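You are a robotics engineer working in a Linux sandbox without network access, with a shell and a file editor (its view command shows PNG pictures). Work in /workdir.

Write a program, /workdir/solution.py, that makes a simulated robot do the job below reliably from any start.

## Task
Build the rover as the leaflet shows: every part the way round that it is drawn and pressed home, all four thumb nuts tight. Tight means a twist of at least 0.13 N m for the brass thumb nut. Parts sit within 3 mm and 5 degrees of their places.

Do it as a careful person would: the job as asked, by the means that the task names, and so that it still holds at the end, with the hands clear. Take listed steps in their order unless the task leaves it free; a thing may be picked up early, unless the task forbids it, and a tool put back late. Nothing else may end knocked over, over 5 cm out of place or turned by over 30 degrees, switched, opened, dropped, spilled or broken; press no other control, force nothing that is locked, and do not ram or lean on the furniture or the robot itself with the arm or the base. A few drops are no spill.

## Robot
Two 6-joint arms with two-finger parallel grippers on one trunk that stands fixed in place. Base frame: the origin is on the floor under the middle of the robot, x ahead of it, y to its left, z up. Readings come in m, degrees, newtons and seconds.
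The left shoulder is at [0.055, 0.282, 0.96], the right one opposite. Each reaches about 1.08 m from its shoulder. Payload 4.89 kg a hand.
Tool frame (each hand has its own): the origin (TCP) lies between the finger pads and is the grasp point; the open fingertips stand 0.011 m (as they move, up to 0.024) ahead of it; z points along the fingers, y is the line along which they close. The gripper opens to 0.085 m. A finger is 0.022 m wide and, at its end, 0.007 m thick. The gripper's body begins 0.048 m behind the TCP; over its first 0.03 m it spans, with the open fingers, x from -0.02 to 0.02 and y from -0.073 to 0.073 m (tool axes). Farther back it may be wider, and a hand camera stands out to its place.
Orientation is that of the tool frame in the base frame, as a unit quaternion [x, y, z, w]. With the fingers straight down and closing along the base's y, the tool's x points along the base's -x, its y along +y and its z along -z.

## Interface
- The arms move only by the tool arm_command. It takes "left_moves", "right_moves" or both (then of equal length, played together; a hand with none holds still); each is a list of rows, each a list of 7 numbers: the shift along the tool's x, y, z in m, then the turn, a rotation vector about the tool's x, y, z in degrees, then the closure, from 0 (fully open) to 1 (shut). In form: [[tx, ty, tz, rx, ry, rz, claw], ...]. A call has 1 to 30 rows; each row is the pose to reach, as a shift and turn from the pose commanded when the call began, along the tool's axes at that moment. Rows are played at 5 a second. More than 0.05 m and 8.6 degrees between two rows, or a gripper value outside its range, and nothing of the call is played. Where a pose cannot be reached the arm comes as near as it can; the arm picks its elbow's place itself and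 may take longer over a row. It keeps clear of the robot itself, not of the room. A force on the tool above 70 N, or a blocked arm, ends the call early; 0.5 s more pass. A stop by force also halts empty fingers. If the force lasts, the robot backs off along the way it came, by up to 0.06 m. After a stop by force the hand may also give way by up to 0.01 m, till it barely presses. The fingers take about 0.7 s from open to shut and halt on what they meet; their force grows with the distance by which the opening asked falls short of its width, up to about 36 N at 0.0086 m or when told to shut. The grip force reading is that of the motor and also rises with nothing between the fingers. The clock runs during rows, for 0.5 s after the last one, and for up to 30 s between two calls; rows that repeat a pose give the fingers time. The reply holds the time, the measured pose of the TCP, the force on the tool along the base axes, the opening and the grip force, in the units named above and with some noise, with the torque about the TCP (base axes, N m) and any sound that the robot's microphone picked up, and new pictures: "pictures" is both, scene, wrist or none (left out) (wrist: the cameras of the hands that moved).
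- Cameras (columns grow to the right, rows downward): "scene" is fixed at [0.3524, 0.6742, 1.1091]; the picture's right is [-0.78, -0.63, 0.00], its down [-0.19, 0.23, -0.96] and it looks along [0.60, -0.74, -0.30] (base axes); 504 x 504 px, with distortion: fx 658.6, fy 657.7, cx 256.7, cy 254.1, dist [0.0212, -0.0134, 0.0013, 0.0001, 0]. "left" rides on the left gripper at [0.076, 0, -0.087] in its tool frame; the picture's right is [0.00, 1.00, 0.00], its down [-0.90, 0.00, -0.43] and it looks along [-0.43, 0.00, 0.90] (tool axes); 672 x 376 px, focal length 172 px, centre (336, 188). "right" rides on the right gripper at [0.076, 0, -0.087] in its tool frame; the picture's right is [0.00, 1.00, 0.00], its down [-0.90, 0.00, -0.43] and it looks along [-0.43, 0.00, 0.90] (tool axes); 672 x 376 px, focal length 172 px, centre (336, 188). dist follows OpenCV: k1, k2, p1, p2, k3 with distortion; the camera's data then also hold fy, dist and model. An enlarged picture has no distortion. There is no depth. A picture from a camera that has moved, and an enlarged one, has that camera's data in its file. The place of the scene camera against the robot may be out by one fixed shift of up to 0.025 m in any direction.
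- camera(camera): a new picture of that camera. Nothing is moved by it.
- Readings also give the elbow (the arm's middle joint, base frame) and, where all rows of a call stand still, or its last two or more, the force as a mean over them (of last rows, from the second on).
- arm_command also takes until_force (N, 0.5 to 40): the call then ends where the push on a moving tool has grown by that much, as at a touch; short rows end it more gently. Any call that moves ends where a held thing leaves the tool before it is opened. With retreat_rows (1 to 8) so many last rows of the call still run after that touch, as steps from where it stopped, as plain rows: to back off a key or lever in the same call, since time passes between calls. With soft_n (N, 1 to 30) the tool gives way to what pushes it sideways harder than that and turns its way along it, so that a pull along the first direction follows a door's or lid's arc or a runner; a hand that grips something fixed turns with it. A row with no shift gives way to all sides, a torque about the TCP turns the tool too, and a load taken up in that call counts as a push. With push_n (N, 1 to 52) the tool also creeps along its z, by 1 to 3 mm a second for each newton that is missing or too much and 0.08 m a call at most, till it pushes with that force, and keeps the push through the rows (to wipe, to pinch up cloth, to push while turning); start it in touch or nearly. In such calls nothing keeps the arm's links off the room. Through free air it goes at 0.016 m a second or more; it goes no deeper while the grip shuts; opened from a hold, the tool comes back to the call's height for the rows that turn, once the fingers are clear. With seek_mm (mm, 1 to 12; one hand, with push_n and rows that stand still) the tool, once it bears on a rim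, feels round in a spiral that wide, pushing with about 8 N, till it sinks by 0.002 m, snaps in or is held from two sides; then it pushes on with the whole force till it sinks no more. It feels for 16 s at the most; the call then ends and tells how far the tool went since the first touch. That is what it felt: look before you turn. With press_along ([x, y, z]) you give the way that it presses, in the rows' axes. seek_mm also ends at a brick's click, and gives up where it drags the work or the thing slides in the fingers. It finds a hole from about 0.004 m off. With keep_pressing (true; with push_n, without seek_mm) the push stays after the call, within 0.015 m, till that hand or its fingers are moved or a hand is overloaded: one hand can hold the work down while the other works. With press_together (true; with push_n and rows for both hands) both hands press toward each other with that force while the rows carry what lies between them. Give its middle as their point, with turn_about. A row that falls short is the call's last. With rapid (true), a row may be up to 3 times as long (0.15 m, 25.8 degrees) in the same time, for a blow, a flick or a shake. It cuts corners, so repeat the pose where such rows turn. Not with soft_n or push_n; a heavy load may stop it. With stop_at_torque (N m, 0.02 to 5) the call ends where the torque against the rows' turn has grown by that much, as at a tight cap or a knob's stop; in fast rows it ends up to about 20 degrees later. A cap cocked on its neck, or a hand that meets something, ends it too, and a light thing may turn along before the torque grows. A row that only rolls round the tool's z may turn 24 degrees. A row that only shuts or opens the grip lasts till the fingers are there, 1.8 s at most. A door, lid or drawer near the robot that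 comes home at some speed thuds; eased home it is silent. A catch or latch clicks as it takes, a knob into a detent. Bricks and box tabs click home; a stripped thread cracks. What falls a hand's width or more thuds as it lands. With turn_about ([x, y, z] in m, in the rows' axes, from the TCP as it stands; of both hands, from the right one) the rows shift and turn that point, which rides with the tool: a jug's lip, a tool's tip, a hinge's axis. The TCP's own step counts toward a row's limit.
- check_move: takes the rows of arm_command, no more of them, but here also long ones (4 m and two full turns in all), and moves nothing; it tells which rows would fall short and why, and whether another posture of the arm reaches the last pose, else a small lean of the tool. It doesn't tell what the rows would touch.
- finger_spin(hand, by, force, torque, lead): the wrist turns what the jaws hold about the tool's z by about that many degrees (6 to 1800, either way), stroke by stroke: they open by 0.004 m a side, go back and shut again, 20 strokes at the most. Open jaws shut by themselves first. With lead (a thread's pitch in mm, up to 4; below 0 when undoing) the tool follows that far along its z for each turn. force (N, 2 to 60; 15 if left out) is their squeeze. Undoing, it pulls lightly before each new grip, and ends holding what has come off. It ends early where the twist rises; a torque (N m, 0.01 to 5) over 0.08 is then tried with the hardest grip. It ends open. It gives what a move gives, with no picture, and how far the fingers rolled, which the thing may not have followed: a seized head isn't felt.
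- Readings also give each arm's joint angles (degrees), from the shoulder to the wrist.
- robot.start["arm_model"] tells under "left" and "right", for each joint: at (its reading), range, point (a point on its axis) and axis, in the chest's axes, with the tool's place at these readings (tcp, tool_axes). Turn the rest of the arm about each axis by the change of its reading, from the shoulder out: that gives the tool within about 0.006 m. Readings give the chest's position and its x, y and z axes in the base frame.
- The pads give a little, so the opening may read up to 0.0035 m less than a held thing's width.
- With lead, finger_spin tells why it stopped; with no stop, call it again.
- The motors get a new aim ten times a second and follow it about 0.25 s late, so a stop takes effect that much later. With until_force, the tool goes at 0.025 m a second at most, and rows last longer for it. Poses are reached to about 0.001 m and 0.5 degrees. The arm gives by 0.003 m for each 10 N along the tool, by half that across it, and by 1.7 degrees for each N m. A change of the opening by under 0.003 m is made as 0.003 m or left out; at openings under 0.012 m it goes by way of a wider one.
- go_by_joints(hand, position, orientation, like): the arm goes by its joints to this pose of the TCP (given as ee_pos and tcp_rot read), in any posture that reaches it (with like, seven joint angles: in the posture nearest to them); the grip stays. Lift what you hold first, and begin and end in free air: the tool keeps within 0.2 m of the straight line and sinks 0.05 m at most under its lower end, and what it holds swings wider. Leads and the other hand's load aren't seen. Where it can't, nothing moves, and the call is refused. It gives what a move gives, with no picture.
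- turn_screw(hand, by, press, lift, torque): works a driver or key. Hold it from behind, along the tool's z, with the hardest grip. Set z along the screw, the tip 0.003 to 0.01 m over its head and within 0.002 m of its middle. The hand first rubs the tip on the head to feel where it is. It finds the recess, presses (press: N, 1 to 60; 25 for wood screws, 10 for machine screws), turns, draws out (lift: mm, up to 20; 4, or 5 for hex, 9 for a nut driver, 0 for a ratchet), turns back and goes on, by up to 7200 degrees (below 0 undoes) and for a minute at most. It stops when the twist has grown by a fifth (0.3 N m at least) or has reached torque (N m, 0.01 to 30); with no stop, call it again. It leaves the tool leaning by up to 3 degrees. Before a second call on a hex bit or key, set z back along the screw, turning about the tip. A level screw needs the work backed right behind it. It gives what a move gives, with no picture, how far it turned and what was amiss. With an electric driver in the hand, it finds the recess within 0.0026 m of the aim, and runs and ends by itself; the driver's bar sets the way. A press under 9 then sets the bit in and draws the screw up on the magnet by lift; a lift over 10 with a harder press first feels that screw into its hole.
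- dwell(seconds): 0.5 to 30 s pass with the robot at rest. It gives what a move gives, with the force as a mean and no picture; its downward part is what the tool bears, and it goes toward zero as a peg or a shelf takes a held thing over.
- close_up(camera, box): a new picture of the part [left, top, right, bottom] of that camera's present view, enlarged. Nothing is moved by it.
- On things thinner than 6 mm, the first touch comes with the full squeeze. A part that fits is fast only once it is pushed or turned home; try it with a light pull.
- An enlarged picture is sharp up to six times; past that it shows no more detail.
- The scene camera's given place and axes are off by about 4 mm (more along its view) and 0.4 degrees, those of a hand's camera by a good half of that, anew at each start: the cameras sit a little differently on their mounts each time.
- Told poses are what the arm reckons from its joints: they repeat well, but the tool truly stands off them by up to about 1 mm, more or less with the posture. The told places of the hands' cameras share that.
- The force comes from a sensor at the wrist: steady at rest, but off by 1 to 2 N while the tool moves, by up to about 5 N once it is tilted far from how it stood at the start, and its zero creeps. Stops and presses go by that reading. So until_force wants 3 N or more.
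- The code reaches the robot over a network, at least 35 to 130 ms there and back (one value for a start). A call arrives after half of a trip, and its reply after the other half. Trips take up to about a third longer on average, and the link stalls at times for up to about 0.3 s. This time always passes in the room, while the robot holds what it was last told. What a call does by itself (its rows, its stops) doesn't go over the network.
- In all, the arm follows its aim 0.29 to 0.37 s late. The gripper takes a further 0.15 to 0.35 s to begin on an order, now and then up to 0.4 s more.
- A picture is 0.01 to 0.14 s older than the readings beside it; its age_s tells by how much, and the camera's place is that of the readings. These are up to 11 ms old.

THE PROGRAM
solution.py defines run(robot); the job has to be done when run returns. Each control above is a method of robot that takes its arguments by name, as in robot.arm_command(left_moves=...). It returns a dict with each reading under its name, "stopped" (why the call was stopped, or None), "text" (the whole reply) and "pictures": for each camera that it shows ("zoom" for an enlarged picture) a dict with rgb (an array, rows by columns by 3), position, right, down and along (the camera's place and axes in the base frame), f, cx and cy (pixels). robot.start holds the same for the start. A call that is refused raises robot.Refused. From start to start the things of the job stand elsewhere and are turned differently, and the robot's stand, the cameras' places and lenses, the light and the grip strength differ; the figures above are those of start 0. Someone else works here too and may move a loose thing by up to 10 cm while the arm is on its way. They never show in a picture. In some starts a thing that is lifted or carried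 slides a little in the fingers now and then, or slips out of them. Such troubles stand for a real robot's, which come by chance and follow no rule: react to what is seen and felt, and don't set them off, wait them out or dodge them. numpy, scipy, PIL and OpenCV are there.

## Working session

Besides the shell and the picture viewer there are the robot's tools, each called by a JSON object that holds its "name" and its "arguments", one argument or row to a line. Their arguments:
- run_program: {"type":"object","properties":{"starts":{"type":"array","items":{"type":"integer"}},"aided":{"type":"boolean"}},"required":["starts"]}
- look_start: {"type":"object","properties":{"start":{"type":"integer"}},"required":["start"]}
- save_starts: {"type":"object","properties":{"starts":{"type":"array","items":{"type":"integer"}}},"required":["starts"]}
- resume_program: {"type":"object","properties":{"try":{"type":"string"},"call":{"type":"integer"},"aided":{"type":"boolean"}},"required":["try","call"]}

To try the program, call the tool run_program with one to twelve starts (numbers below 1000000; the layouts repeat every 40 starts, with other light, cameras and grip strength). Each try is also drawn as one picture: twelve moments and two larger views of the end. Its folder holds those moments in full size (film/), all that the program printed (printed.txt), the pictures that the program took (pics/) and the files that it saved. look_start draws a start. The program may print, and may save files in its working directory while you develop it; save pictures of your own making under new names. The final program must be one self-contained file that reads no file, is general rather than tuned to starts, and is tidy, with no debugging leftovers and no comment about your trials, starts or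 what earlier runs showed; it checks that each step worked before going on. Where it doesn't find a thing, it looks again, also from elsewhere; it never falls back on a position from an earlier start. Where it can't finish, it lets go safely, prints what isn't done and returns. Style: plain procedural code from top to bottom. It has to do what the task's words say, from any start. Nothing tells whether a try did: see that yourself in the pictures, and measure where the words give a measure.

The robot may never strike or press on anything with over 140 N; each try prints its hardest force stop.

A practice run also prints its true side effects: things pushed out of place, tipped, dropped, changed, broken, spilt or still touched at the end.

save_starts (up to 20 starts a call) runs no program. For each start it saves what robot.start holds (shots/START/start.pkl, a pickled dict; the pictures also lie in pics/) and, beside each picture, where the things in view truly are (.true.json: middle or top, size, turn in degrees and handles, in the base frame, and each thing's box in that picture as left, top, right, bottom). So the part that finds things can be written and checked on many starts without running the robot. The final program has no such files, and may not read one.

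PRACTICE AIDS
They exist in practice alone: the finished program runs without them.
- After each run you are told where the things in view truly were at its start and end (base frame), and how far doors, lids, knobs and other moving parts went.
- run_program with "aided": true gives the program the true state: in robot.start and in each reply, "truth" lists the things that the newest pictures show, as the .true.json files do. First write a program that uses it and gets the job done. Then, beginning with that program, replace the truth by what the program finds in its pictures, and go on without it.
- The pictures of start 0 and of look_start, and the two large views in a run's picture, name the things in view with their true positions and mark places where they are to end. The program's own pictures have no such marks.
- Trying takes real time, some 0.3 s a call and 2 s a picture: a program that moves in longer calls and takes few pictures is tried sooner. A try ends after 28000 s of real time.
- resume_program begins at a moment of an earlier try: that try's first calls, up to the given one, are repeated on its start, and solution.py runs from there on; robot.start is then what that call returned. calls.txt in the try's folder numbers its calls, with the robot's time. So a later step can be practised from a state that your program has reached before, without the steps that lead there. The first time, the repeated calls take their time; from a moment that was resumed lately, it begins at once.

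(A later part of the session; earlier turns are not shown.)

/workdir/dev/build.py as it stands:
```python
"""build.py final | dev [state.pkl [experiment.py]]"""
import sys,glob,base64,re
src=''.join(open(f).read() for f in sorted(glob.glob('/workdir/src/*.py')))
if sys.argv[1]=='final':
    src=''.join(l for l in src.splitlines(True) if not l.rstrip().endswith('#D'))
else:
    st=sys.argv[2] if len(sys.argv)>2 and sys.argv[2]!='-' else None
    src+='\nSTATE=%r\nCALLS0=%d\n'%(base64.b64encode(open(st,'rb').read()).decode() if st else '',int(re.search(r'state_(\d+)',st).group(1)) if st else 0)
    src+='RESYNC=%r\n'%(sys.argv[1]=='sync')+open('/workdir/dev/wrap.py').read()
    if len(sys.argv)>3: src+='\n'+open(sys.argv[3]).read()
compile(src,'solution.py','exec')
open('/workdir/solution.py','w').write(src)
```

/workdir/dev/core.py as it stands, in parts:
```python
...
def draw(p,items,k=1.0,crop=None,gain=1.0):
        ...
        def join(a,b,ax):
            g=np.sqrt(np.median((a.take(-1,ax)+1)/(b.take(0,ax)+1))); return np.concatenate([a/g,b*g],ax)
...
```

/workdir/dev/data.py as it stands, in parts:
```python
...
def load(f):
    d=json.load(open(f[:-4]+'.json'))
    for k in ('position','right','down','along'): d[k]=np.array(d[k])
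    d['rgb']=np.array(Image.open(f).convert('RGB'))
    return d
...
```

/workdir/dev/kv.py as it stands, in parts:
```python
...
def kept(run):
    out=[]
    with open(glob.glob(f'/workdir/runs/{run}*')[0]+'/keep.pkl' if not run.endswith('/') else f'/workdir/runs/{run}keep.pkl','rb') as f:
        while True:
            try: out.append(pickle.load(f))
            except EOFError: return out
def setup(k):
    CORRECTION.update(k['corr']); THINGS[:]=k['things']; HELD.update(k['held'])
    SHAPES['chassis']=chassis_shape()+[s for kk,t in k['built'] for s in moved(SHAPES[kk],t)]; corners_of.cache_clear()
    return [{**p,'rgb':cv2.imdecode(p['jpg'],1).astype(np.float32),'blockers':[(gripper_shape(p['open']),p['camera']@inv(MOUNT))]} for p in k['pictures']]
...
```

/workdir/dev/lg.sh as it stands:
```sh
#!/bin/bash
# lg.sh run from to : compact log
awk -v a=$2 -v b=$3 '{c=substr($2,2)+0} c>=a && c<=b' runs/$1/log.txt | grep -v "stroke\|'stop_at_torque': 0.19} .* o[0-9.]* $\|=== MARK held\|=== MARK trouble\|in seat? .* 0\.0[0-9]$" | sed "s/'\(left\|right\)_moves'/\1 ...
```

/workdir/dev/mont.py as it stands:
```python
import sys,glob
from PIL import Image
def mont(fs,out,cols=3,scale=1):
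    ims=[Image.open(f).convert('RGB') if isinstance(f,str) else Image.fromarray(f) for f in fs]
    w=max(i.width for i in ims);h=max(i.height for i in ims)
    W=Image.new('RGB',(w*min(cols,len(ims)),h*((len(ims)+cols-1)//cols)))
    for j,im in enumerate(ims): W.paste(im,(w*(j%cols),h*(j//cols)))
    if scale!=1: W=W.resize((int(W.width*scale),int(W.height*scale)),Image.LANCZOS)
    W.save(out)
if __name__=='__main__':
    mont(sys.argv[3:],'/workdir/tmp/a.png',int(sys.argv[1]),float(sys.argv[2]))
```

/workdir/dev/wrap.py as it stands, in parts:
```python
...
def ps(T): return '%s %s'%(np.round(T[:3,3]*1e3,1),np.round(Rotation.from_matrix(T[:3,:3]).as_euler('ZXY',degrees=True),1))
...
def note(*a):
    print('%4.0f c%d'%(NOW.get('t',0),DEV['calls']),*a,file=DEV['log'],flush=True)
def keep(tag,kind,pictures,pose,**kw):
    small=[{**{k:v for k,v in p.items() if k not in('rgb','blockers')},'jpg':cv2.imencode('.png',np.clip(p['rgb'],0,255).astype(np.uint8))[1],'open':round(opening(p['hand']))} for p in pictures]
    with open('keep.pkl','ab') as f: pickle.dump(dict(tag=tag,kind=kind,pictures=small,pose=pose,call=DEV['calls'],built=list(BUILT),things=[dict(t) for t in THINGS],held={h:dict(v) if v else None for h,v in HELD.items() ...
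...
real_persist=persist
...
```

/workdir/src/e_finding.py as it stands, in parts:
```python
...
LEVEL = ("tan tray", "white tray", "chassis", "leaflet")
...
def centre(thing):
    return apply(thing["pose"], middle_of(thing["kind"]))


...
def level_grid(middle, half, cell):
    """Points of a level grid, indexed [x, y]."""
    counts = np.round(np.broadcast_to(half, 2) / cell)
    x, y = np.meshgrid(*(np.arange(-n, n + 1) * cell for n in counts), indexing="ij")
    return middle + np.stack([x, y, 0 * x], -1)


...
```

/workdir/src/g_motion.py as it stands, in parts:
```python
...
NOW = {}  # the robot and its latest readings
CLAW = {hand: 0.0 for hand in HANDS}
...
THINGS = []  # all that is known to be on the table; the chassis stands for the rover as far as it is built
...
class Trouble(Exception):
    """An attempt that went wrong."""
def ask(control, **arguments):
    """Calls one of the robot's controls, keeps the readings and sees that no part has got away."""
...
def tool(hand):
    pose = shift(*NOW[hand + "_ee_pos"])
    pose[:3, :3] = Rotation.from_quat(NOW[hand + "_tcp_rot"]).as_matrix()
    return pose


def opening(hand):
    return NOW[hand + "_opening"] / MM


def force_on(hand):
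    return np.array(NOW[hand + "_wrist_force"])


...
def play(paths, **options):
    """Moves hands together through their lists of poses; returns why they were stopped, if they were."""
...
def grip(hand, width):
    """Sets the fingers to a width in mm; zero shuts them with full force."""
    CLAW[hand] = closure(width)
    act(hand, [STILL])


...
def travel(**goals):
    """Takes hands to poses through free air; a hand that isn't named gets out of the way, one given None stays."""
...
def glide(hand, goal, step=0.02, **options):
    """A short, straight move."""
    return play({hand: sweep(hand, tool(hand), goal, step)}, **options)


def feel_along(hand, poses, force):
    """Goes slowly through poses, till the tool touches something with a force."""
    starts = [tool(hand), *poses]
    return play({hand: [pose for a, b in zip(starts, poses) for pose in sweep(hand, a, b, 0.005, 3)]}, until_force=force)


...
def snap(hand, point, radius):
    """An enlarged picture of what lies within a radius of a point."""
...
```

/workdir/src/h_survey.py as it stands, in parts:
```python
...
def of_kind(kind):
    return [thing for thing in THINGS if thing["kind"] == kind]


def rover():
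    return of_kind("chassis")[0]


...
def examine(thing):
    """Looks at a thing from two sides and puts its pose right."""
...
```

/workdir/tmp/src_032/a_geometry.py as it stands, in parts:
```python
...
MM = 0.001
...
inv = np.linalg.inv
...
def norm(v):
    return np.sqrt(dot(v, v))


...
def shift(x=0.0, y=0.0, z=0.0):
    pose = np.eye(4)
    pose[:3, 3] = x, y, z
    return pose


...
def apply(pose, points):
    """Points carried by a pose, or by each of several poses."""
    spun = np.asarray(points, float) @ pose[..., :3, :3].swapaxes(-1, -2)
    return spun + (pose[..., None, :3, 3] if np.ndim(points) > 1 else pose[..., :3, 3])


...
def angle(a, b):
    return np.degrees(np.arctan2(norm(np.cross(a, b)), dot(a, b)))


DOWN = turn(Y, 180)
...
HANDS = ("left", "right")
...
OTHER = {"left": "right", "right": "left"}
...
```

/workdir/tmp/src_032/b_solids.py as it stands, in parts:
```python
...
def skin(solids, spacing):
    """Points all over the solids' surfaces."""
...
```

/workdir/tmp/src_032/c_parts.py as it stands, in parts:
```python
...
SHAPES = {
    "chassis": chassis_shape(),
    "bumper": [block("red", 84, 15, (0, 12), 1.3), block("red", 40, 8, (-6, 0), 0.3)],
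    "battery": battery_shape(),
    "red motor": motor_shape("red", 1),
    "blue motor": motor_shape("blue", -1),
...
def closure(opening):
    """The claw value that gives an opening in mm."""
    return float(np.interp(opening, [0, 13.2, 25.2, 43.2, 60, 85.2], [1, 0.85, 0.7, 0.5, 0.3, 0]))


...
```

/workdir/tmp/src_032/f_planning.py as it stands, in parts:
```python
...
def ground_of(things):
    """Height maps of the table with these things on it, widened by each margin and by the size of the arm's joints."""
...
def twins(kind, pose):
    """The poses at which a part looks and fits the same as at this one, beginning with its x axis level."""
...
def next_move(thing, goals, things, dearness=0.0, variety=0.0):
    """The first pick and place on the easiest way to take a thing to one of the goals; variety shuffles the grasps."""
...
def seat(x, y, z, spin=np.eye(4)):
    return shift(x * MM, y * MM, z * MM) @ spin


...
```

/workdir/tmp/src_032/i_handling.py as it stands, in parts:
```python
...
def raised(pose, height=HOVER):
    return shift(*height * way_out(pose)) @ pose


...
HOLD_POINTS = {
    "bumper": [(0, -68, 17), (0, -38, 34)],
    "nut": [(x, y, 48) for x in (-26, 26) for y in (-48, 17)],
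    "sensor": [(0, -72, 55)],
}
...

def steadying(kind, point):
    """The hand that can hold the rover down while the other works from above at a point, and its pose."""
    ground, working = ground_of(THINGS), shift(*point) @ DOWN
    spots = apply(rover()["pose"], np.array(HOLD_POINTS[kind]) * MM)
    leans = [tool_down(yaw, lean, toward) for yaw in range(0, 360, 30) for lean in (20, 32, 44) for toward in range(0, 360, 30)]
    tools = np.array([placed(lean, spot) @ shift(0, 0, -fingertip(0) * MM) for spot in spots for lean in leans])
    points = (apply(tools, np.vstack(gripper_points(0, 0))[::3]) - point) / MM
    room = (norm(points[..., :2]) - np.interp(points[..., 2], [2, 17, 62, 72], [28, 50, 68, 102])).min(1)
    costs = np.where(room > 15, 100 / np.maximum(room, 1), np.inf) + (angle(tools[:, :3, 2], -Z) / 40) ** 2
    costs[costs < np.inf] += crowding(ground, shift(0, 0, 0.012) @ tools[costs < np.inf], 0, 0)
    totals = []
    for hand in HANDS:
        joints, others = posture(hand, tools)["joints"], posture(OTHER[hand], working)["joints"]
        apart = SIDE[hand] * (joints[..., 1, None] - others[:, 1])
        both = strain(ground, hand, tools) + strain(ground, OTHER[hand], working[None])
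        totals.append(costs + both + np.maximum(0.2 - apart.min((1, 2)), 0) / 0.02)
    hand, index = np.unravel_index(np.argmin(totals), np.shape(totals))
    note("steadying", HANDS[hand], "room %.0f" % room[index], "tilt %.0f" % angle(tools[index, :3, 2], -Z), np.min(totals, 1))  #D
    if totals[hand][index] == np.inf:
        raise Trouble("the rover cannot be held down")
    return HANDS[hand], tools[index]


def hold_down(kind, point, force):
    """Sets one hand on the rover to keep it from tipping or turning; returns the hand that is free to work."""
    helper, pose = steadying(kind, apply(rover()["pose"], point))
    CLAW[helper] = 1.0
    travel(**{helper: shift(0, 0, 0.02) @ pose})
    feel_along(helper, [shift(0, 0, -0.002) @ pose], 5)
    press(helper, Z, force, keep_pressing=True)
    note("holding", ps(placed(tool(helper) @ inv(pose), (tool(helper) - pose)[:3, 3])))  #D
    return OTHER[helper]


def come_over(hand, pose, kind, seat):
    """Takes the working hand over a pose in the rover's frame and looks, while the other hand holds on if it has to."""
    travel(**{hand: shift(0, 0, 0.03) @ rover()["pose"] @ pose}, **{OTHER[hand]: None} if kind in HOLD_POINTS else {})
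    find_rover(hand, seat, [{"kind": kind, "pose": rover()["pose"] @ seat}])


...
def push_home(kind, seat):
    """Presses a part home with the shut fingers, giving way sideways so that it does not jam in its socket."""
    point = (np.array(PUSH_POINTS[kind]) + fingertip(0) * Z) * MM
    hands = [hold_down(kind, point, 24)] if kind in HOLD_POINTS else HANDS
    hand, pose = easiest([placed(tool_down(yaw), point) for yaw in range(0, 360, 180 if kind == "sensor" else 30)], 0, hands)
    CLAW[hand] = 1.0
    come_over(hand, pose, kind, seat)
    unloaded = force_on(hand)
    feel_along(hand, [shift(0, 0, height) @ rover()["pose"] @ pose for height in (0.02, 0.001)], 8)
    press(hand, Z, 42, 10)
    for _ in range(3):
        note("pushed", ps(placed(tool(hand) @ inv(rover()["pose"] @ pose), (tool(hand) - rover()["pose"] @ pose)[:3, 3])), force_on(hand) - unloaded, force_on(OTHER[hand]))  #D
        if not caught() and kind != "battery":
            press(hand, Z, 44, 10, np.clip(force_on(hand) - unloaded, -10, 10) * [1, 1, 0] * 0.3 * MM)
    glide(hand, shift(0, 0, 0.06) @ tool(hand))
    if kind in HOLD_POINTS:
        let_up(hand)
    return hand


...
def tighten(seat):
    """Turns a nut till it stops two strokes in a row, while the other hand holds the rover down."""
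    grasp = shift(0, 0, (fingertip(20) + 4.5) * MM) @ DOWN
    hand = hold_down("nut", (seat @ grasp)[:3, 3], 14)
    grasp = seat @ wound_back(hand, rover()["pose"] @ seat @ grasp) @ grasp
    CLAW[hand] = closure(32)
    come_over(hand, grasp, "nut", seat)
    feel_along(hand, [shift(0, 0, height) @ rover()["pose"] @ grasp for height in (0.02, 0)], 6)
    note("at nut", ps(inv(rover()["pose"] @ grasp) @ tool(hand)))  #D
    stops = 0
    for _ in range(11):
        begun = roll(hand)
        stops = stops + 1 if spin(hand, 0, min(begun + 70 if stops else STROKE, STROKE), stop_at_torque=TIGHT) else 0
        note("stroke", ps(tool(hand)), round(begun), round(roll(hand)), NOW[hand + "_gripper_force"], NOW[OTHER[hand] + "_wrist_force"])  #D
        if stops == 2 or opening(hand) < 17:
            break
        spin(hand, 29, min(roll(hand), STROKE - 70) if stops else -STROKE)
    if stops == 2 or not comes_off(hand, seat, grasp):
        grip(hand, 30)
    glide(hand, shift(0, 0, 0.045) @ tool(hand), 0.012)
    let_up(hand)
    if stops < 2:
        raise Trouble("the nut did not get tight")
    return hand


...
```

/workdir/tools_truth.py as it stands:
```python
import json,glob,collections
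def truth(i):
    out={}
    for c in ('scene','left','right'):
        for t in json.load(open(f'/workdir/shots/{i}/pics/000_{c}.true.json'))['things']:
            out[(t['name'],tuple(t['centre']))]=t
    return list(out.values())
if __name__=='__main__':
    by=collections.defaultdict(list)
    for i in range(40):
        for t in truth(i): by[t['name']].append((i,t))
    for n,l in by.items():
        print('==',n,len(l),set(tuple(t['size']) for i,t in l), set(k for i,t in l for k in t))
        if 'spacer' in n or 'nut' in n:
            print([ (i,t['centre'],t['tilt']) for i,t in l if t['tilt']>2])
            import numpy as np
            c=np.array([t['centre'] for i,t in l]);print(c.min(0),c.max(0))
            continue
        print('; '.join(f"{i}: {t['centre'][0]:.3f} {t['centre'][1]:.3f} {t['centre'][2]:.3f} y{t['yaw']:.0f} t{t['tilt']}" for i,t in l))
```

```bash
cd /workdir; dev/lg.sh 033_start57 228 330 230; cd dev; python kv.py 033_start57 314 326 examine,pick,hold,rover
```

```text
 386 c228 seated [ 0.4 0.4 -0.1] [ 0. 0.2 -0.2] 0.56 [snap]
 386 c228 === MARK wheel cpu 107 real 735
 393 c232 examine spacer [605.9 292.5 760.6] [ 3.5 -0.4 0.1] -> [605.8 291.2 758.2] [1.4 0. 0. ] [0.5 0.5 0.5]
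 393 c232 plan left 2.4 37 tilts [0, 0] [ 0. 0. -21.9] [-90. 0. 0.]
 399 c234 pick spacer left width 12.9 26.9 last look [0.3 0.3 0.1] [-0. 0. 0.] 0.46
 401 c235 > {left: 8, uf: 6} F[0.3, -0.4, -0.3] T[0.05, 0.03, 0.01] o27.2 
 403 c236 gripped [ 0. -0.1 -1.1] [ 0.2 -0.1 0.2] 12.8
 408 c239 hold spacer [-0.1 -0.3 0. ] [-0. -0. -0.1] 0.39 slid [ 1.3 -0.3 -2.1] [ 0. -0. -0.9] 0.43
 408 c240 rover [755.4 0.7 740.1] [-94.4 -0. 0.1] 0.67
 410 c241 lined up [ 0.08 0.03 40.79]
 412 c242 > {left: 5, uf: 12} F[0.7, 0.3, 0.1] T[-0.06, 0.08, 0.01] o12.8 
 412 c242 went in [-0.23 0.58 25.48] [0.7, 0.3, 0.1]
 414 c243 > {left: 6, uf: 12} F[-0.1, 0.5, 0.1] T[-0.06, -0.03, 0.0] o12.8 
 414 c243 pressed [-0.32 0.47 -0.12] [-0.1, 0.5, 0.1]
 417 c246 rover [755.7 0.9 740.1] [-94.4 -0. 0.1] 0.65
 417 c247 seated [-0.3 -0.2 0.1] [ 0. 1.1 -0.2] 0.39 []
 417 c247 === MARK spacer cpu 114 real 772
 423 c251 examine spacer [600.2 255.6 764.5] [-1.2 1.2 4.8] -> [596. 256.1 761.2] [ 8.7 8.9 -4.3] [0.12 0.47 0.47]
 423 c251 plan left 2.6 37 tilts [10, 0] [ 0. 0. -21.9] [-90. 0. 0.]
 431 c253 pick spacer left width 12.9 26.9 last look [ 0.4 -0.3 0.1] [-0. 0. 0.] 0.42
 434 c254 > {left: 8, uf: 6} F[-0.6, -1.0, -0.5] T[0.16, -0.09, -0.01] o26.9 
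 435 c255 gripped [-0.2 -1. 0.1] [-0. -1. -0.1] 13.299999999999999
 438 c257 > {left: 12, rapid: True} F[0.7, -0.6, 0.1] T[0.08, 0.1, -0.01] o0.0 heard: thud | stopped in row 6: the held thing left the tool
 440 c258 > dwell {seconds: 1} heard: thud, thud
 440 c258 TROUBLE the spacer slipped in the fingers
 448 c285 rover in stock [755.4 -0.3 740.1] [-94.4 -0. -0. ] [0.58 0.58]
 448 c285 stock tan 45 lea 36 whi 28 cha 59 boa 38 sen 47 lam 43 nut 46 nut 49 nut 48 nut 47 dec 38 spa 43 spa 38 | doubtful spa 21
 465 c289 examine spacer [ 920.2 -165.9 747.6] [86.6 9.3 93. ] -> [ 920.2 -165.9 747.4] [92.8 12.2 84. ] [0.11]
 479 c298 examine spacer [814.6 170.5 752.1] [19.7 -1.6 89.5] -> [814.4 171. 750.8] [20. -0. 90.] [0.39 0.39]
 479 c298 plan left 10.0 24 tilts [30, 60] [ -0. 19.4 -19.2] [-90. 0. 60.]
 485 c300 pick spacer left width 12.9 17.9 last look [ 1.4 -0.1 0.2] [-0. 0. 0.] 0.33
 487 c301 > {left: 8, uf: 6} F[0.8, -4.1, 3.7] T[0.21, 0.12, 0.13] o17.7 
 489 c302 gripped [ 0.2 -0. 1.3] [-0.2 -0.1 -0.1] 12.8
 495 c305 hold spacer [-0.3 -0.2 -0.1] [0.1 0.1 0.4] 0.52 slid [ 0.5 -0.2 -1.1] [0.1 0.1 0.8] 0.52
 495 c306 rover [755.9 1. 739.9] [-94.4 -0. -0.1] 0.56
 497 c307 lined up [-0.17 -0.4 40.69]
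 499 c308 > {left: 5, uf: 12} F[3.1, -0.7, 0.3] T[-0.06, 0.16, 0.03] o12.8 
 499 c308 went in [ 0.04 0.47 25.16] [3.1, -0.7, 0.3]
 501 c309 > {left: 6, uf: 12} F[2.8, -0.8, 1.2] T[-0.06, 0.05, 0.06] o12.8 
 501 c309 pressed [0.41 0.23 0.2 ] [2.8, -0.8, 1.2]
 504 c312 rover [756.1 0.9 740. ] [-94.6 -0. -0.1] 0.57
 504 c313 seated [-0.6 -0.3 0.9] [ 0. 0.1 -0.1] 0.43 []
 504 c313 === MARK spacer cpu 136 real 918
 510 c317 examine spacer [597.4 203. 762.6] [19.9 3.4 -3. ] -> [598.5 194.5 758.2] [106.8 -6.4 104.2] [0.14 0.33]
 510 c317 plan left 4.9 24 tilts [61, 15] [ -0. 5. -18.7] [ 90. 0. -15.]
 516 c319 pick spacer left width 12.9 26.9 last look [-0.8 0.6 0. ] [-0. 0. 0.] 0.22
 519 c320 > {left: 8, uf: 6} F[1.4, -1.9, 0.4] T[0.08, 0.0, -0.04] o26.9 
 521 c321 gripped [ 0.6 -0.3 0.9] [ 0.2 1.4 -0.3] 13.899999999999999
 525 c324 hold spacer [-0. -0.3 -0. ] [ 0. -0. 0.1] 0.31 slid [ 0.7 -0.3 -0.1] [ 0. -0. 5.] 0.32
 525 c325 rover [757.6 -13.7 740.1] [-93.7 0. -0. ] 0.04
 525 c325 TROUBLE the rover is not where it was
 529 c326 > {left: 7, rapid: True} F[0.3, -1.0, -0.8] T[0.1, 0.0, 0.0] o0.0 stopped in row 1: the held thing left the tool
 531 c327 > dwell {seconds: 1} 
 531 c327 TROUBLE the spacer slipped in the fingers
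```

View /workdir/tmp/a.png

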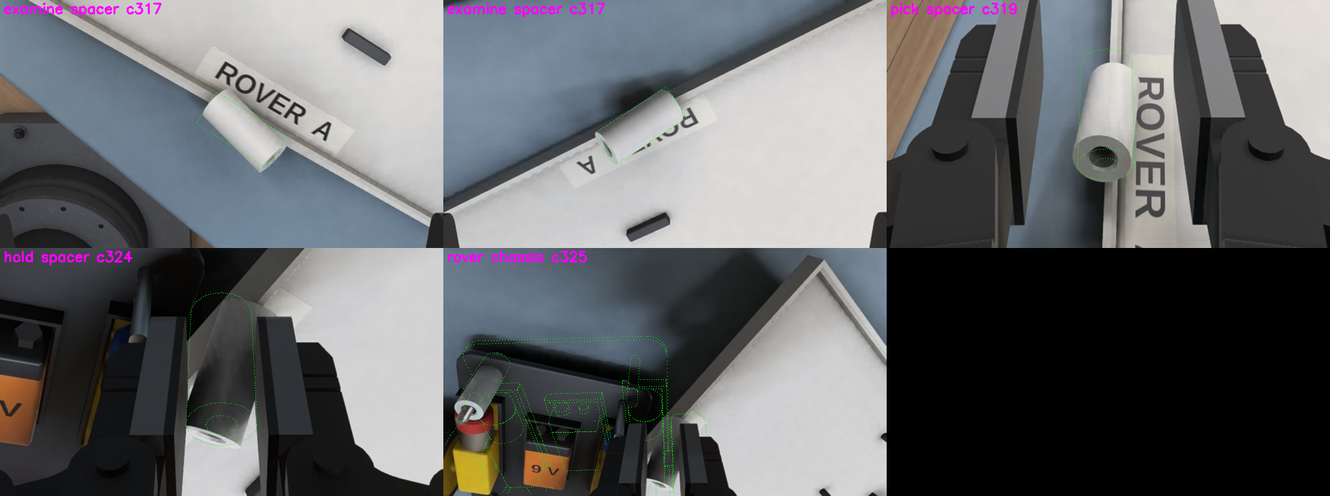

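```bash
cd /workdir; for d in runs/02[1-9]* runs/03*; do if [ -f $d/log.txt ]; then n=$(grep -c " pick " $d/log.txt); s=$(grep -c "slipped in" $d/log.txt); echo "$d picks $n slips $s"; grep -B4 "TROUBLE.*slipped in" $d/log.txt | grep "gripped\|left the tool\|slipped" | sed "s/'\(left\|right\)_moves'/\1/g; s/'//g; s/  */ /g; s/T\[[^]]*\]//" | cut -c1-170; fi; done
```

```text
runs/021_start1 picks 3 slips 0
runs/021_start34 picks 6 slips 0
runs/022_start2 picks 15 slips 0
runs/022_start34 picks 14 slips 0
runs/022_start4 picks 9 slips 0
runs/022_start6 picks 11 slips 0
runs/023_start34 picks 6 slips 0
runs/024_start34 picks 0 slips 0
runs/025_start34 picks 0 slips 0
runs/026_start34 picks 0 slips 0
runs/027_start34 picks 9 slips 1
 739 c437 gripped [ 0.4 -0.2 0.3] [0.1 0.4 0. ] 19.599999999999998
 744 c439 > arm_co {right: 18, rapid: True} F[-0.6, -1.2, 0.0]  o0.0 stopped in row 12 (right hand): the held thing left the tool; the commanded pose is now the measured 
 744 c439 TROUBLE the nut slipped in the fingers
runs/028_start34 picks 6 slips 0
runs/029_start40 picks 18 slips 1
 707 c425 > {right: 18, rapid: True} F[-0.3, 0.4, -1.3]  o0.0 stopped in row 10: the held thing left the tool
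 707 c425 TROUBLE the nut slipped in the fingers
runs/029_start47 picks 26 slips 1
 842 c504 gripped [0.2 0.2 0.1] [-0.2 0.2 0.2] 19.2
 843 c505 > {right: 3} F[0.8, -0.3, 0.3]  o0.0 stopped in row 3: the held thing left the tool
 843 c505 TROUBLE the nut slipped in the fingers
runs/029_start52 picks 23 slips 1
 491 c298 gripped [-0.1 0.1 -0.1] [-0.1 0.1 0.2] 18.5
 495 c300 > {left: 16, rapid: True} F[-0.5, 0.0, -0.2]  o0.0 stopped in row 7: the held thing left the tool
 495 c300 TROUBLE the deck slipped in the fingers
runs/029_start55 picks 25 slips 0
runs/030_start65 picks 33 slips 3
 950 c556 gripped [ 0.1 -0.9 -0.2] [ 0.1 0.5 -0. ] 13.2
 951 c557 > {left: 3} F[-0.7, -0.9, -0.4]  o0.0 stopped in row 2: the held thing left the tool
 951 c557 TROUBLE the spacer slipped in the fingers
2060 c1145 gripped [-0.1 0.2 0.1] [-0. -0.2 0.1] 45.199999999999996
2068 c1149 TROUBLE the sensor slipped in the fingers
2069 c1150 > {right: 10, rapid: True} F[-0.5, -1.9, -1.5]  o0.0 stopped in row 3: the held thing left the tool
2069 c1150 TROUBLE the sensor slipped in the fingers
runs/030_start67 picks 21 slips 1
 598 c374 gripped [-0.1 -0.6 -0.5] [-0.1 0.3 -0.2] 18.5
 599 c375 > {left: 3} F[1.2, 0.1, -1.0]  o0.0 stopped in row 3: the held thing left the tool
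 599 c375 TROUBLE the deck slipped in the fingers
runs/030_start71 picks 26 slips 3
 184 c105 gripped [-0.1 0.5 0.5] [ 0.5 -0.1 -0.4] 19.2
 191 c108 > {right: 12, until_force: 8} F[1.0, -0.6, 2.5]  o0.0 stopped in row 9: the held thing left the tool
 191 c108 TROUBLE the bumper slipped in the fingers
1144 c578 gripped [0.3 0.1 0.3] [0. 0.1 0.2] 41.599999999999994
1148 c580 > {right: 13, rapid: True} F[0.4, -0.2, 0.0]  o7.3 stopped in row 9: the held thing left the tool
1148 c580 TROUBLE the board slipped in the fingers
1152 c581 TROUBLE the board slipped in the fingers
runs/030_start73 picks 25 slips 0
runs/031_start105 picks 2 slips 0
runs/031_start107 picks 3 slips 1
 100 c62 gripped [-0.5 0.1 0.9] [ 0.1 -0.3 0.1] 20.0
 104 c64 > {right: 19, rapid: True} F[0.8, 0.3, -2.8]  o0.0 stopped in row 6: the held thing left the tool
 105 c65 TROUBLE the nut slipped in the fingers
runs/031_start147 picks 2 slips 0
runs/031_start80 picks 0 slips 0
runs/032_start120 picks 17 slips 1
 609 c356 gripped [-0. -0.2 0.4] [ 0.1 -0.3 0.1] 13.5
 613 c358 > {left: 15, rapid: True} F[-0.1, -0.1, 1.8]  o0.0 stopped in row 10: the held thing left the tool
 615 c359 TROUBLE the spacer slipped in the fingers
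runs/032_start54 picks 24 slips 0
runs/032_start70 picks 25 slips 0
runs/032_start75 picks 24 slips 0
runs/033_start57 picks 12 slips 2
 435 c255 gripped [-0.2 -1. 0.1] [-0. -1. -0.1] 13.299999999999999
 438 c257 > {left: 12, rapid: True} F[0.7, -0.6, 0.1]  o0.0 heard: thud | stopped in row 6: the held thing left the tool
 440 c258 TROUBLE the spacer slipped in the fingers
 529 c326 > {left: 7, rapid: True} F[0.3, -1.0, -0.8]  o0.0 stopped in row 1: the held thing left the tool
 531 c327 TROUBLE the spacer slipped in the fingers
runs/033_start58 picks 21 slips 0
runs/033_start66 picks 24 slips 2
 529 c318 gripped [ 0.2 0.3 -0.3] [ 0. 0. -0.] 18.4
 532 c320 > {left: 11, rapid: True} F[0.5, 0.0, -0.3]  o0.0 stopped in row 5: the held thing left the tool
 534 c321 TROUBLE the deck slipped in the fingers
 986 c533 gripped [-0. 0.2 -0.1] [-0.2 0.1 -0.1] 19.2
 991 c535 > {right: 14, rapid: True} F[0.5, -0.5, 2.0]  o0.0 stopped in row 11: the held thing left the tool
 992 c536 TROUBLE the nut slipped in the fingers
runs/033_start72 picks 25 slips 0
```

```bash
cd /workdir/dev; cat > t25.py <<'E'
from kv import *
K=kept('033_start57/')
ims=[]
for k in K:
    if k['tag']=='stock' and k['call']<300:
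        P=setup(k); print(k['call'],[ps(t['pose']) for t in THINGS if t['kind']=='white tray'])
        ims.append(cv2.resize(np.clip(P[2]['rgb'],0,255).astype(np.uint8),(672,376),interpolation=cv2.INTER_AREA))
for k in K:
    if 250<k['call']<256:
        for p in setup(k): ims.append(draw(p,[(SHAPES['spacer'],k['pose'])]))
mont(ims,'/workdir/tmp/a.png',2,1.0)
E
python t25.py; grep -n "rover\b.*at the\|truly" /workdir/runs/033_start57/printed.txt | head -2; ls /workdir/runs/*_start17 -d
```

```text
44 ['[735.6 239.4 740. ] [-89.81  -0.     0.  ]']
285 ['[733.  234.5 740. ] [-87.71   0.    -0.  ]']
/workdir/runs/008_start17
```

View /workdir/tmp/a.png

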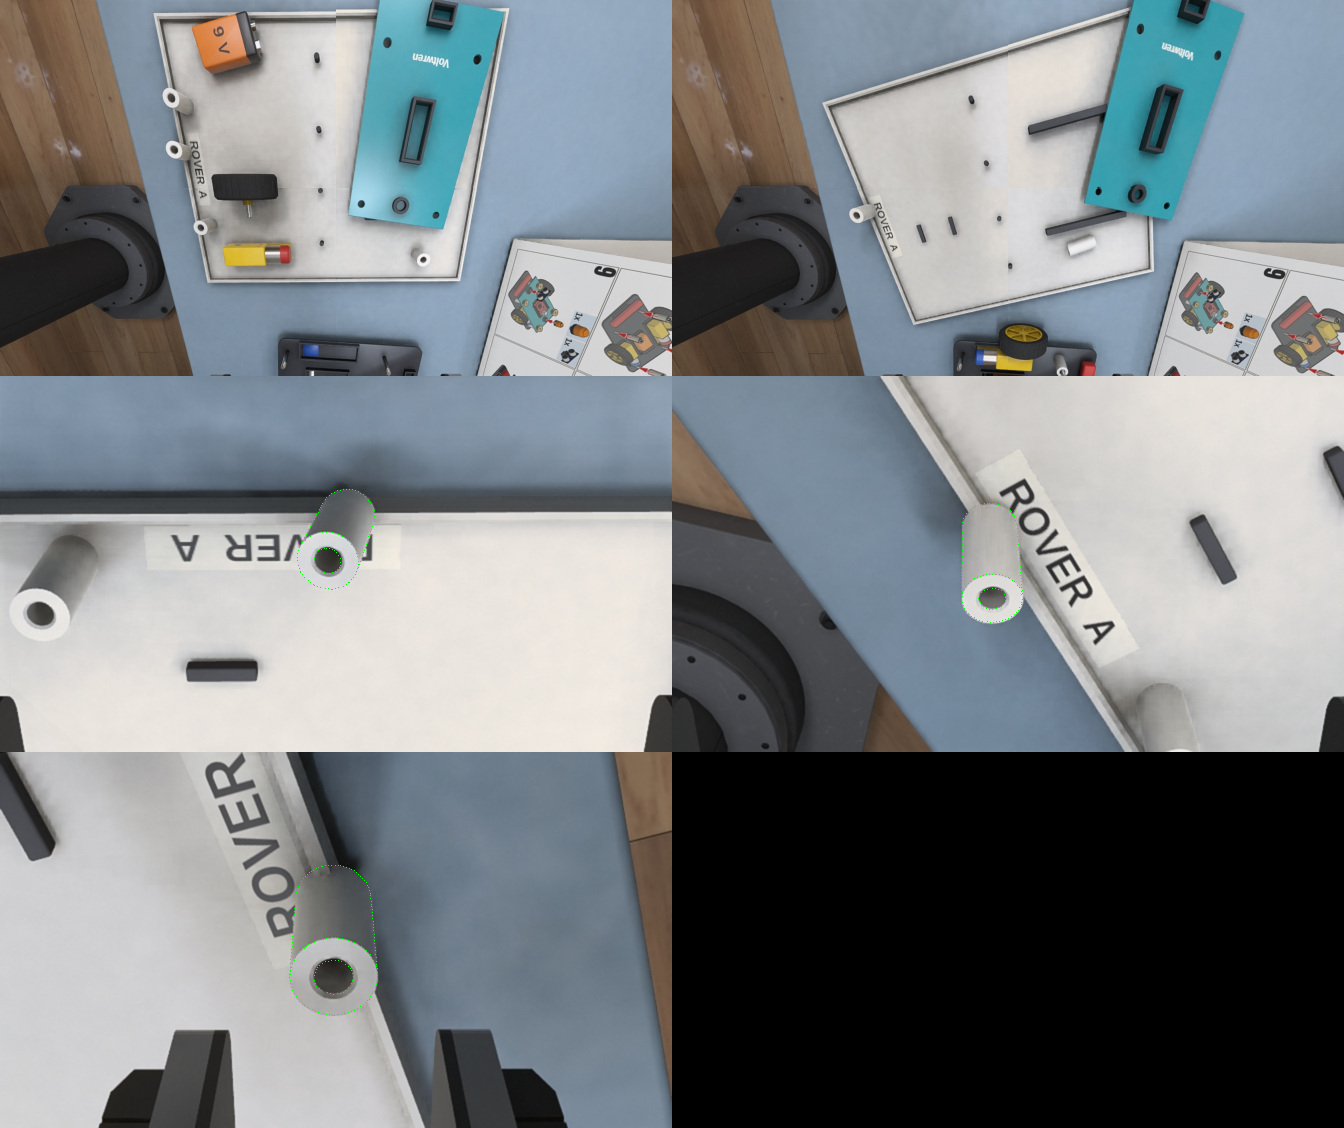

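```bash
cd /workdir/dev; ls ../tmp/v*.pkl | wc -l; ls ../tmp/w*.pkl | wc -l; sed -n 1,101p ../src/b_solids.py | grep -n "^def \|\"\"\"" ; cat > t26.py <<'E'
from core import *
for i in range(40):
    f=f'/workdir/tmp/v{i}.pkl'
    if not os.path.exists(f): f=f'/workdir/tmp/w{i}.pkl'
    W=pickle.load(open(f,'rb'))['things']; out=[]
    for tray in W:
        if 'tray' not in tray['kind']: continue
        pts=apply(tray['pose'],skin(SHAPES[tray['kind']][1:],1*MM))
        for t in W:
            if t['kind'] in LEVEL: continue
            q=apply(inv(t['pose']),pts); q=q[norm(q)<0.1]
            if not len(q): continue
            d=max((s['offsets']-q@s['normals'].T).min(1).max() for s in SHAPES[t['kind']])/MM
            if d>1.6: out.append('%s %.1f %s tilt%.0f'%(t['kind'],d,np.round(centre(t)*1e3),angle(t['pose'][:3,2],Z)))
    if out: print(i,' | '.join(out))
E
python t26.py
```

```text
40
40
6:def hull(colour, corners):
7:    """A convex solid: its faces, and its edges with the faces on either side."""
28:def block(colour, x, y, z, bevel=0.0):
29:    """A box; each of x, y, z is a span, or a width about zero."""
37:def rod(colour, profile, axis=2, at=(0, 0), facets=20):
38:    """A round solid about an axis, from (place along the axis, diameter) pairs."""
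44:def frame(colour, at, inner, wall, z, lead=0.8):
45:    """Four walls round a rectangular socket, with a lead-in at the top."""
52:def plate(colour, width, length, z, radius):
53:    """A flat plate with rounded corners."""
59:def cast(solids, origin, rays):
60:    """Where unit rays first meet the solids: distance, index of the solid (-1 for none) and face normal."""
77:def moved(solids, pose):
78:    """The solids, put at a pose."""
93:def skin(solids, spacing):
94:    """Points all over the solids' surfaces."""
3 bumper 3.4 [ 839. -138.  753.] tilt4 | spacer 1.8 [820. 269. 760.] tilt0
4 bumper 2.9 [ 843. -286.  756.] tilt9
7 bumper 2.7 [ 890. -181.  754.] tilt2 | nut 2.8 [ 884. -347.  742.] tilt177
8 sensor 1.8 [ 852. -317.  747.] tilt91 | nut 2.1 [ 863. -407.  746.] tilt4
11 bumper 1.9 [ 815. -152.  755.] tilt5
13 bumper 4.2 [ 841. -136.  753.] tilt5
14 spacer 5.1 [866. 319. 759.] tilt1
23 bumper 5.7 [ 742. -135.  753.] tilt15
24 spacer 2.4 [843. 308. 755.] tilt3 | spacer 1.7 [983. 156. 749.] tilt0
27 spacer 6.1 [843. 323. 759.] tilt1
28 spacer 4.3 [768. 324. 755.] tilt0
38 spacer 6.3 [781. 260. 759.] tilt2
```

```bash
cd /workdir/dev; cat > t27.py <<'E'
from core import *
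for i in range(40):
    W=pickle.load(open(f'/workdir/tmp/v{i}.pkl','rb'))['things']; out=[]
    for tray in W:
        if 'tray' not in tray['kind']: continue
        for t in truth(i):
            n=t['name']
            if not any(k in n for k in('spacer','nut')): continue
            q=apply(inv(tray['pose']),np.array(t['centre']))/MM
            d=(abs(q[:2])-[108.35,138.35]).max()
            if abs(d)<(7 if 'spacer' in n else 9): out.append('%s d%.1f z%.0f tilt%.0f'%(n[-6:],d,t['centre'][2]*1e3,t['tilt']))
    if out: print(i,' | '.join(out))
E
python t27.py; cd ..; dev/lg.sh 030_start65 548 600 200 | head -30;  dev/lg.sh 031_start105 88 125 200 | head -30
```

```text
0 mb nut d-8.6 z751 tilt7
3 mb nut d8.4 z748 tilt27
11 mb nut d-7.8 z751 tilt8
16 spacer d4.5 z754 tilt0
17 spacer d0.4 z761 tilt6
24 spacer d6.9 z754 tilt0
25 spacer d0.1 z761 tilt7
34 mb nut d-7.6 z751 tilt7 | spacer d-6.2 z759 tilt0
 938 c552 examine spacer [761.6 230.6 762. ] [11.8 0.9 -3. ] -> [763.3 231.5 761.6] [ 12.7 0.6 -13.6] [0.5 0.49 0.5 ]
 938 c552 plan left 3.3 24 tilts [14, 0] [ 0. 0. -20.9] [-90. 0. 0.]
 946 c554 pick spacer left width 12.9 26.9 last look [ 0.2 -0.3 0.1] [-0. 0. 0.] 0.42
 948 c555 > {left: 8, uf: 6} F[-0.6, -1.2, 0.0] T[0.13, -0.08, 0.03] o26.7 
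 950 c556 gripped [ 0.1 -0.9 -0.2] [ 0.1 0.5 -0. ] 13.2
 951 c557 > {left: 3} F[-0.7, -0.9, -0.4] T[0.11, -0.11, 0.01] o0.0 stopped in row 2: the held thing left the tool
 951 c557 TROUBLE the spacer slipped in the fingers
 958 c584 rover in stock [800.7 79.8 740. ] [-15.7 -0. -0. ] [0.51 0.51]
 958 c584 stock tan 39 lea 39 whi 29 cha 100 dec 44 boa 35 sen 53 lam 39 nut 54 nut 53 nut 52 nut 46
1010 c598 examine spacer [781.5 220.3 747.6] [103.1 72.3 69.8] -> [781.9 219.7 745.9] [174.4 90. 0. ] [0.42 0.42 0.42]
1010 c598 plan left 19.4 None tilts [0, 0] [-0. 22.4 -8. ] [-90. 0. 90.]
1020 c600 pick spacer left width 12.9 26.9 last look [ 0.3 -0. 0.2] [-0. 0. 0.] 0.37
 114 c89 rover in stock [790.5 99.1 740. ] [93. 0. -0.] [0.55 0.55]
 114 c89 stock tan 37 lea 40 whi 28 cha 43 dec 45 whe 62 whe 49 red 46 blu 56 bat 50 boa 32 bum 68 sen 50 lam 36 nut 39 nut 42 nut 50 nut 44 spa 43 spa 41 | doubtful spa 33 spa 29 spa 34 spa 31 spa 28
 136 c93 examine spacer [766.9 233.5 762.4] [-2.7 -6.6 0.3] -> [765.8 234. 759.9] [ 1.9 -7.4 0.2] [0.47 0.47 0.47]
 150 c97 examine spacer [722.2 202.3 748.4] [-102.6 64.9 89.9] -> [720.9 202.2 746.3] [-103. 70.1 92. ] [0.34 0.34 0.35]
 165 c101 relief 0.33
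 165 c101 examine nut [1067.8 -168.1 752. ] [ 155.7 0.4 -179.2] -> [1068.6 -169.6 750.9] [ 178.3 -0. -180. ] [0.52 0.57]
 170 c105 relief 0.01
 170 c105 examine nut [871.5 -49.7 742.3] [170.3 -2.5 2.4] -> [871.4 -51. 740.4] [172. -0. 0.] [0.59 0.58]
 176 c109 relief 0.01
 176 c109 examine nut [915.6 -49.6 742.2] [ 1.6 0.3 -1.2] -> [915.9 -50.6 740.7] [-3.9 0. 0. ] [0.55 0.55]
 181 c113 relief 0.01
 181 c113 examine nut [ 722.3 -252.2 746.7] [116.6 0.7 0.6] -> [ 722.1 -253. 745.2] [117.4 -0. -0. ] [0.48 0.48]
 181 c113 plan right 31.9 None tilts [45, 45] [ -0. 14. -12.9] [ 90. 0. -45.]
 188 c115 pick nut right width 19.8 33.8 last look [ 0.5 -0. -0.3] [-0. 0. 0.] 0.50
 191 c116 > {right: 8, uf: 6} F[0.1, -0.1, 1.0] T[0.12, -0.1, 0.04] o33.9 
 192 c117 gripped [ 0.8 -0.2 1.1] [-0.1 -0.1 0.1] 19.900000000000002
 198 c120 hold nut [-0.1 0. 0.1] [ 0. -0. 0.6] 0.49 slid [ 0.9 0.2 -0.2] [-0. 0. 8.5] 0.60
 202 c121 > {right: 10, uf: 8} F[-0.2, 0.0, 8.0] T[-0.02, -0.11, 0.01] o19.9 
 202 c121 put down [0. 0.4 1.5] [-0. 0. 0.]
```

```bash
cd /workdir; cat dev/x2.py; cat src/a_geometry.py | sed -n 1,108p
```

```text
def flip_step(failures):
    search('nut')
    nuts=sorted(of_kind('nut'),key=lambda t:t['pose'][2,2])
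    for thing in nuts:
        examine(thing)
    thing=min(of_kind('nut'),key=lambda t:t['pose'][2,2])
    for _ in range(4):
        if thing['pose'][2,2]>0.99: note('UPRIGHT'); return
        goals=[tw for g in way_stations('nut',besides(thing),ground_of(besides(thing)),[np.eye(4)])[::12] for tw in twins('nut',g)]
        move=next_move(thing,goals,THINGS,variety=failures)
        if not move: raise Trouble('no move')
        note("plan", move["hand"], "%.1f" % move["cost"], move["goal"], "tilts", [round(angle((move[k] @ move["grasp"])[:3, 2], -Z)) for k in ("from", "to")], ps(move["grasp"]))
        pick(thing,move); put_down(move['hand'],move['to']); thing=THINGS[-1]; examine(thing)
def experiment():
    global TRIES
    TRIES=3
    real_persist(get_bearings)
    real_persist(flip_step)
    travel()
import functools
import itertools
import re

import cv2
import numpy as np
from scipy import ndimage
from scipy.spatial import ConvexHull
from scipy.spatial.transform import Rotation

# ---------------------------------------------------------------- frames

MM = 0.001
X, Y, Z = np.eye(3)
inv = np.linalg.inv


def dot(a, b):
    return (np.asarray(a, float) * b).sum(-1)


def norm(v):
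    return np.sqrt(dot(v, v))


def unit(v):
    return np.asarray(v, float) / np.maximum(norm(v), 1e-12)[..., None]


def shift(x=0.0, y=0.0, z=0.0):
    pose = np.eye(4)
    pose[:3, 3] = x, y, z
    return pose


def turn(axis, degrees):
    pose = np.eye(4)
    pose[:3, :3] = cv2.Rodrigues(np.radians(degrees) * np.asarray(axis, float))[0]
    return pose


def placed(pose, point):
    """The same orientation, at another point."""
    pose = pose.copy()
    pose[:3, 3] = point
    return pose


def apply(pose, points):
    """Points carried by a pose, or by each of several poses."""
    spun = np.asarray(points, float) @ pose[..., :3, :3].swapaxes(-1, -2)
    return spun + (pose[..., None, :3, 3] if np.ndim(points) > 1 else pose[..., :3, 3])


def rotvec(pose):
    return np.degrees(Rotation.from_matrix(pose[:3, :3]).as_rotvec())


def swing(a, b):
    """The smallest turn that takes direction a to direction b."""
    axis = np.cross(a, b)
    return turn(unit(axis) if norm(axis) > 1e-9 else X, angle(a, b))


def heading(v):
    return np.degrees(np.arctan2(v[1], v[0]))


def angle(a, b):
    return np.degrees(np.arctan2(norm(np.cross(a, b)), dot(a, b)))


DOWN = turn(Y, 180)


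def tool_down(yaw, lean=0.0, toward=0.0):
    """Fingers down, rolled by yaw, then leant so that they point a little toward a heading."""
    axis = np.array([np.sin(np.radians(toward)), -np.cos(np.radians(toward)), 0.0])
    return turn(axis, lean) @ turn(Z, yaw) @ DOWN


# ---------------------------------------------------------------- arm kinematics

HANDS = ("left", "right")
SIDE = {"left": 1.0, "right": -1.0}
OTHER = {"left": "right", "right": "left"}


def posture(hand, poses):
    """The elbow-up arm for tool poses: stretch (m), wrist angles (degrees) and the middles of the wrist's joints."""
    side = SIDE[hand]
    base = np.array([0.06, 0.42 * side, 0.96])
    y, z = poses[..., :3, 1], poses[..., :3, 2]
    wrist = poses[..., :3, 3] - 0.242 * z
    to_wrist = wrist - base
    swivel = np.arctan2(to_wrist[..., 1], to_wrist[..., 0]) + side * np.arcsin(np.minimum(1, 0.134 / norm(to_wrist[..., :2])))
    ahead = np.stack([np.cos(swivel), np.sin(swivel), 0 * swivel], -1)
    across = np.cross(Z, ahead)
    link = unit(np.cross(z, across))
    knuckle = wrist - 0.1 * link
    forearm = knuckle + side * 0.127 * across
    zero = np.cross(link, z)
    return {
        "stretch": np.hypot(dot(knuckle - base, ahead), knuckle[..., 2] - base[2]),
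        "yaw": np.degrees(np.arcsin(np.clip(dot(z, across), -1, 1))),
        "roll": np.degrees(np.arctan2(dot(np.cross(zero, y), z), dot(zero, y))),
        "joints": np.stack([wrist, knuckle, forearm], -2),
    }
```

```bash
cd /workdir; python - <<'E'
p='/workdir/src/i_handling.py'
s=open(p).read()
def rep(a,b):
    global s
    assert s.count(a)==1,(a,s.count(a)); s=s.replace(a,b)
rep('''def steadying(kind, point):
    """The hand that can hold the rover down while the other works from above at a point, and its pose."""
    ground, working = ground_of(THINGS), shift(*point) @ DOWN
    spots = apply(rover()["pose"], np.array(HOLD_POINTS[kind]) * MM)
''','''def steadying(spots, point, hands):
    """The hand that can press on one of some spots while the other works from above at a point, and its pose."""
    ground, working = ground_of(THINGS), shift(*point) @ DOWN
''')
rep('''    for hand in HANDS:
        joints, others''','''    for hand in hands:
        joints, others''')
rep('''note("steadying", HANDS[hand],''','''note("steadying", hands[hand],''')
rep('''        raise Trouble("the rover cannot be held down")
    return HANDS[hand], tools[index]''','''        raise Trouble("the work cannot be held down")
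    return hands[hand], tools[index]''')
rep('''def hold_down(kind, point, force):
    """Sets one hand on the rover to keep it from tipping or turning; returns the hand that is free to work."""
    helper, pose = steadying(kind, apply(rover()["pose"], point))
''','''def hold_down(spots, point, force, hands=HANDS):
    """Sets one hand on the work to keep it from tipping or turning; returns the hand that is free to work at a point."""
    helper, pose = steadying(spots, point, hands)
''')
rep('''def come_over(''','''def hold_rover(kind, point, force):
    return hold_down(apply(rover()["pose"], np.array(HOLD_POINTS[kind]) * MM), apply(rover()["pose"], point), force)


def come_over(''')
rep('hands = [hold_down(kind, point, 24)]','hands = [hold_rover(kind, point, 24)]')
rep('hand = hold_down("nut", (seat','hand = hold_rover("nut", (seat')
open(p,'w').write(s)
E
cat > dev/x3.py <<'E'
def rim_under(thing):
    trays = [tray for tray in THINGS if "tray" in tray["kind"]]
    return next((t for t in trays if abs((abs(apply(inv(t["pose"]), centre(thing))[:2]) - [0.1083, 0.1383]).max()) < 0.0045), None)
def experiment():
    global TRIES
    TRIES=2
    real_persist(get_bearings)
    mode=int(NOW['robot'].start['pictures']['scene']['rgb'].sum())%2
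    for t in of_kind('spacer'): note('spacer',ps(t['pose']),rim_under(t) is not None)
    thing=min(of_kind('spacer'),key=lambda t:abs((abs(apply(inv(of_kind('white tray')[0]["pose"]), centre(t))[:2]) - [0.1083, 0.1383]).max()))
    examine(thing); tray=of_kind('white tray')[0]
    note('mode',mode,ps(inv(tray['pose'])@thing['pose']))
    goals=twins('spacer',rover()['pose']@seat(37,42,31))
    move=next_move(thing,goals,THINGS); hand=move['hand']
    note('plan',hand,ps(move['grasp']))
    spots=apply(tray['pose'],level_grid([0,0,0.005],(0.09,0.12),0.03).reshape(-1,3))
    spots=spots[np.argsort(abs(norm(spots-centre(thing))-0.07))[:6]]
    hold_down(spots,centre(thing),24,[OTHER[hand]])
    note('held at',ps(inv(tray['pose'])@tool(OTHER[hand])))
    goal=move['from']@move['grasp']
    if mode: goal=goal@shift(0,0,0.004)
    CLAW[hand]=closure(27)
    travel(**{hand:raised(goal),OTHER[hand]:None})
    pics=[snap(hand,centre(thing),0.04)]
    feel_along(hand,[raised(goal,0.022),goal],6); ask('dwell',seconds=0.5)
    grip(hand,0); ask('dwell',seconds=0.5)
    for i in range(10):
        play({hand:[shift(0,0,0.0015)@tool(hand)]*3}); note('up',i,ps(tool(hand)),force_on(hand),force_on(OTHER[hand]),opening(hand))
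        if i in(2,5,9): pics.append(snap(hand,centre(thing),0.04))
        if force_on(hand)[2]<-35: break
    keep('x','spacer',pics,thing['pose'])
    glide(hand,shift(0,0,0.02)@tool(hand),0.005,until_force=20); ask('dwell',seconds=0.5)
    keep('x','spacer',[snap(hand,centre(thing),0.06)],thing['pose'])
    note('end',opening(hand))
E
python dev/build.py dev - dev/x3.py
```

```text
(no output)
```

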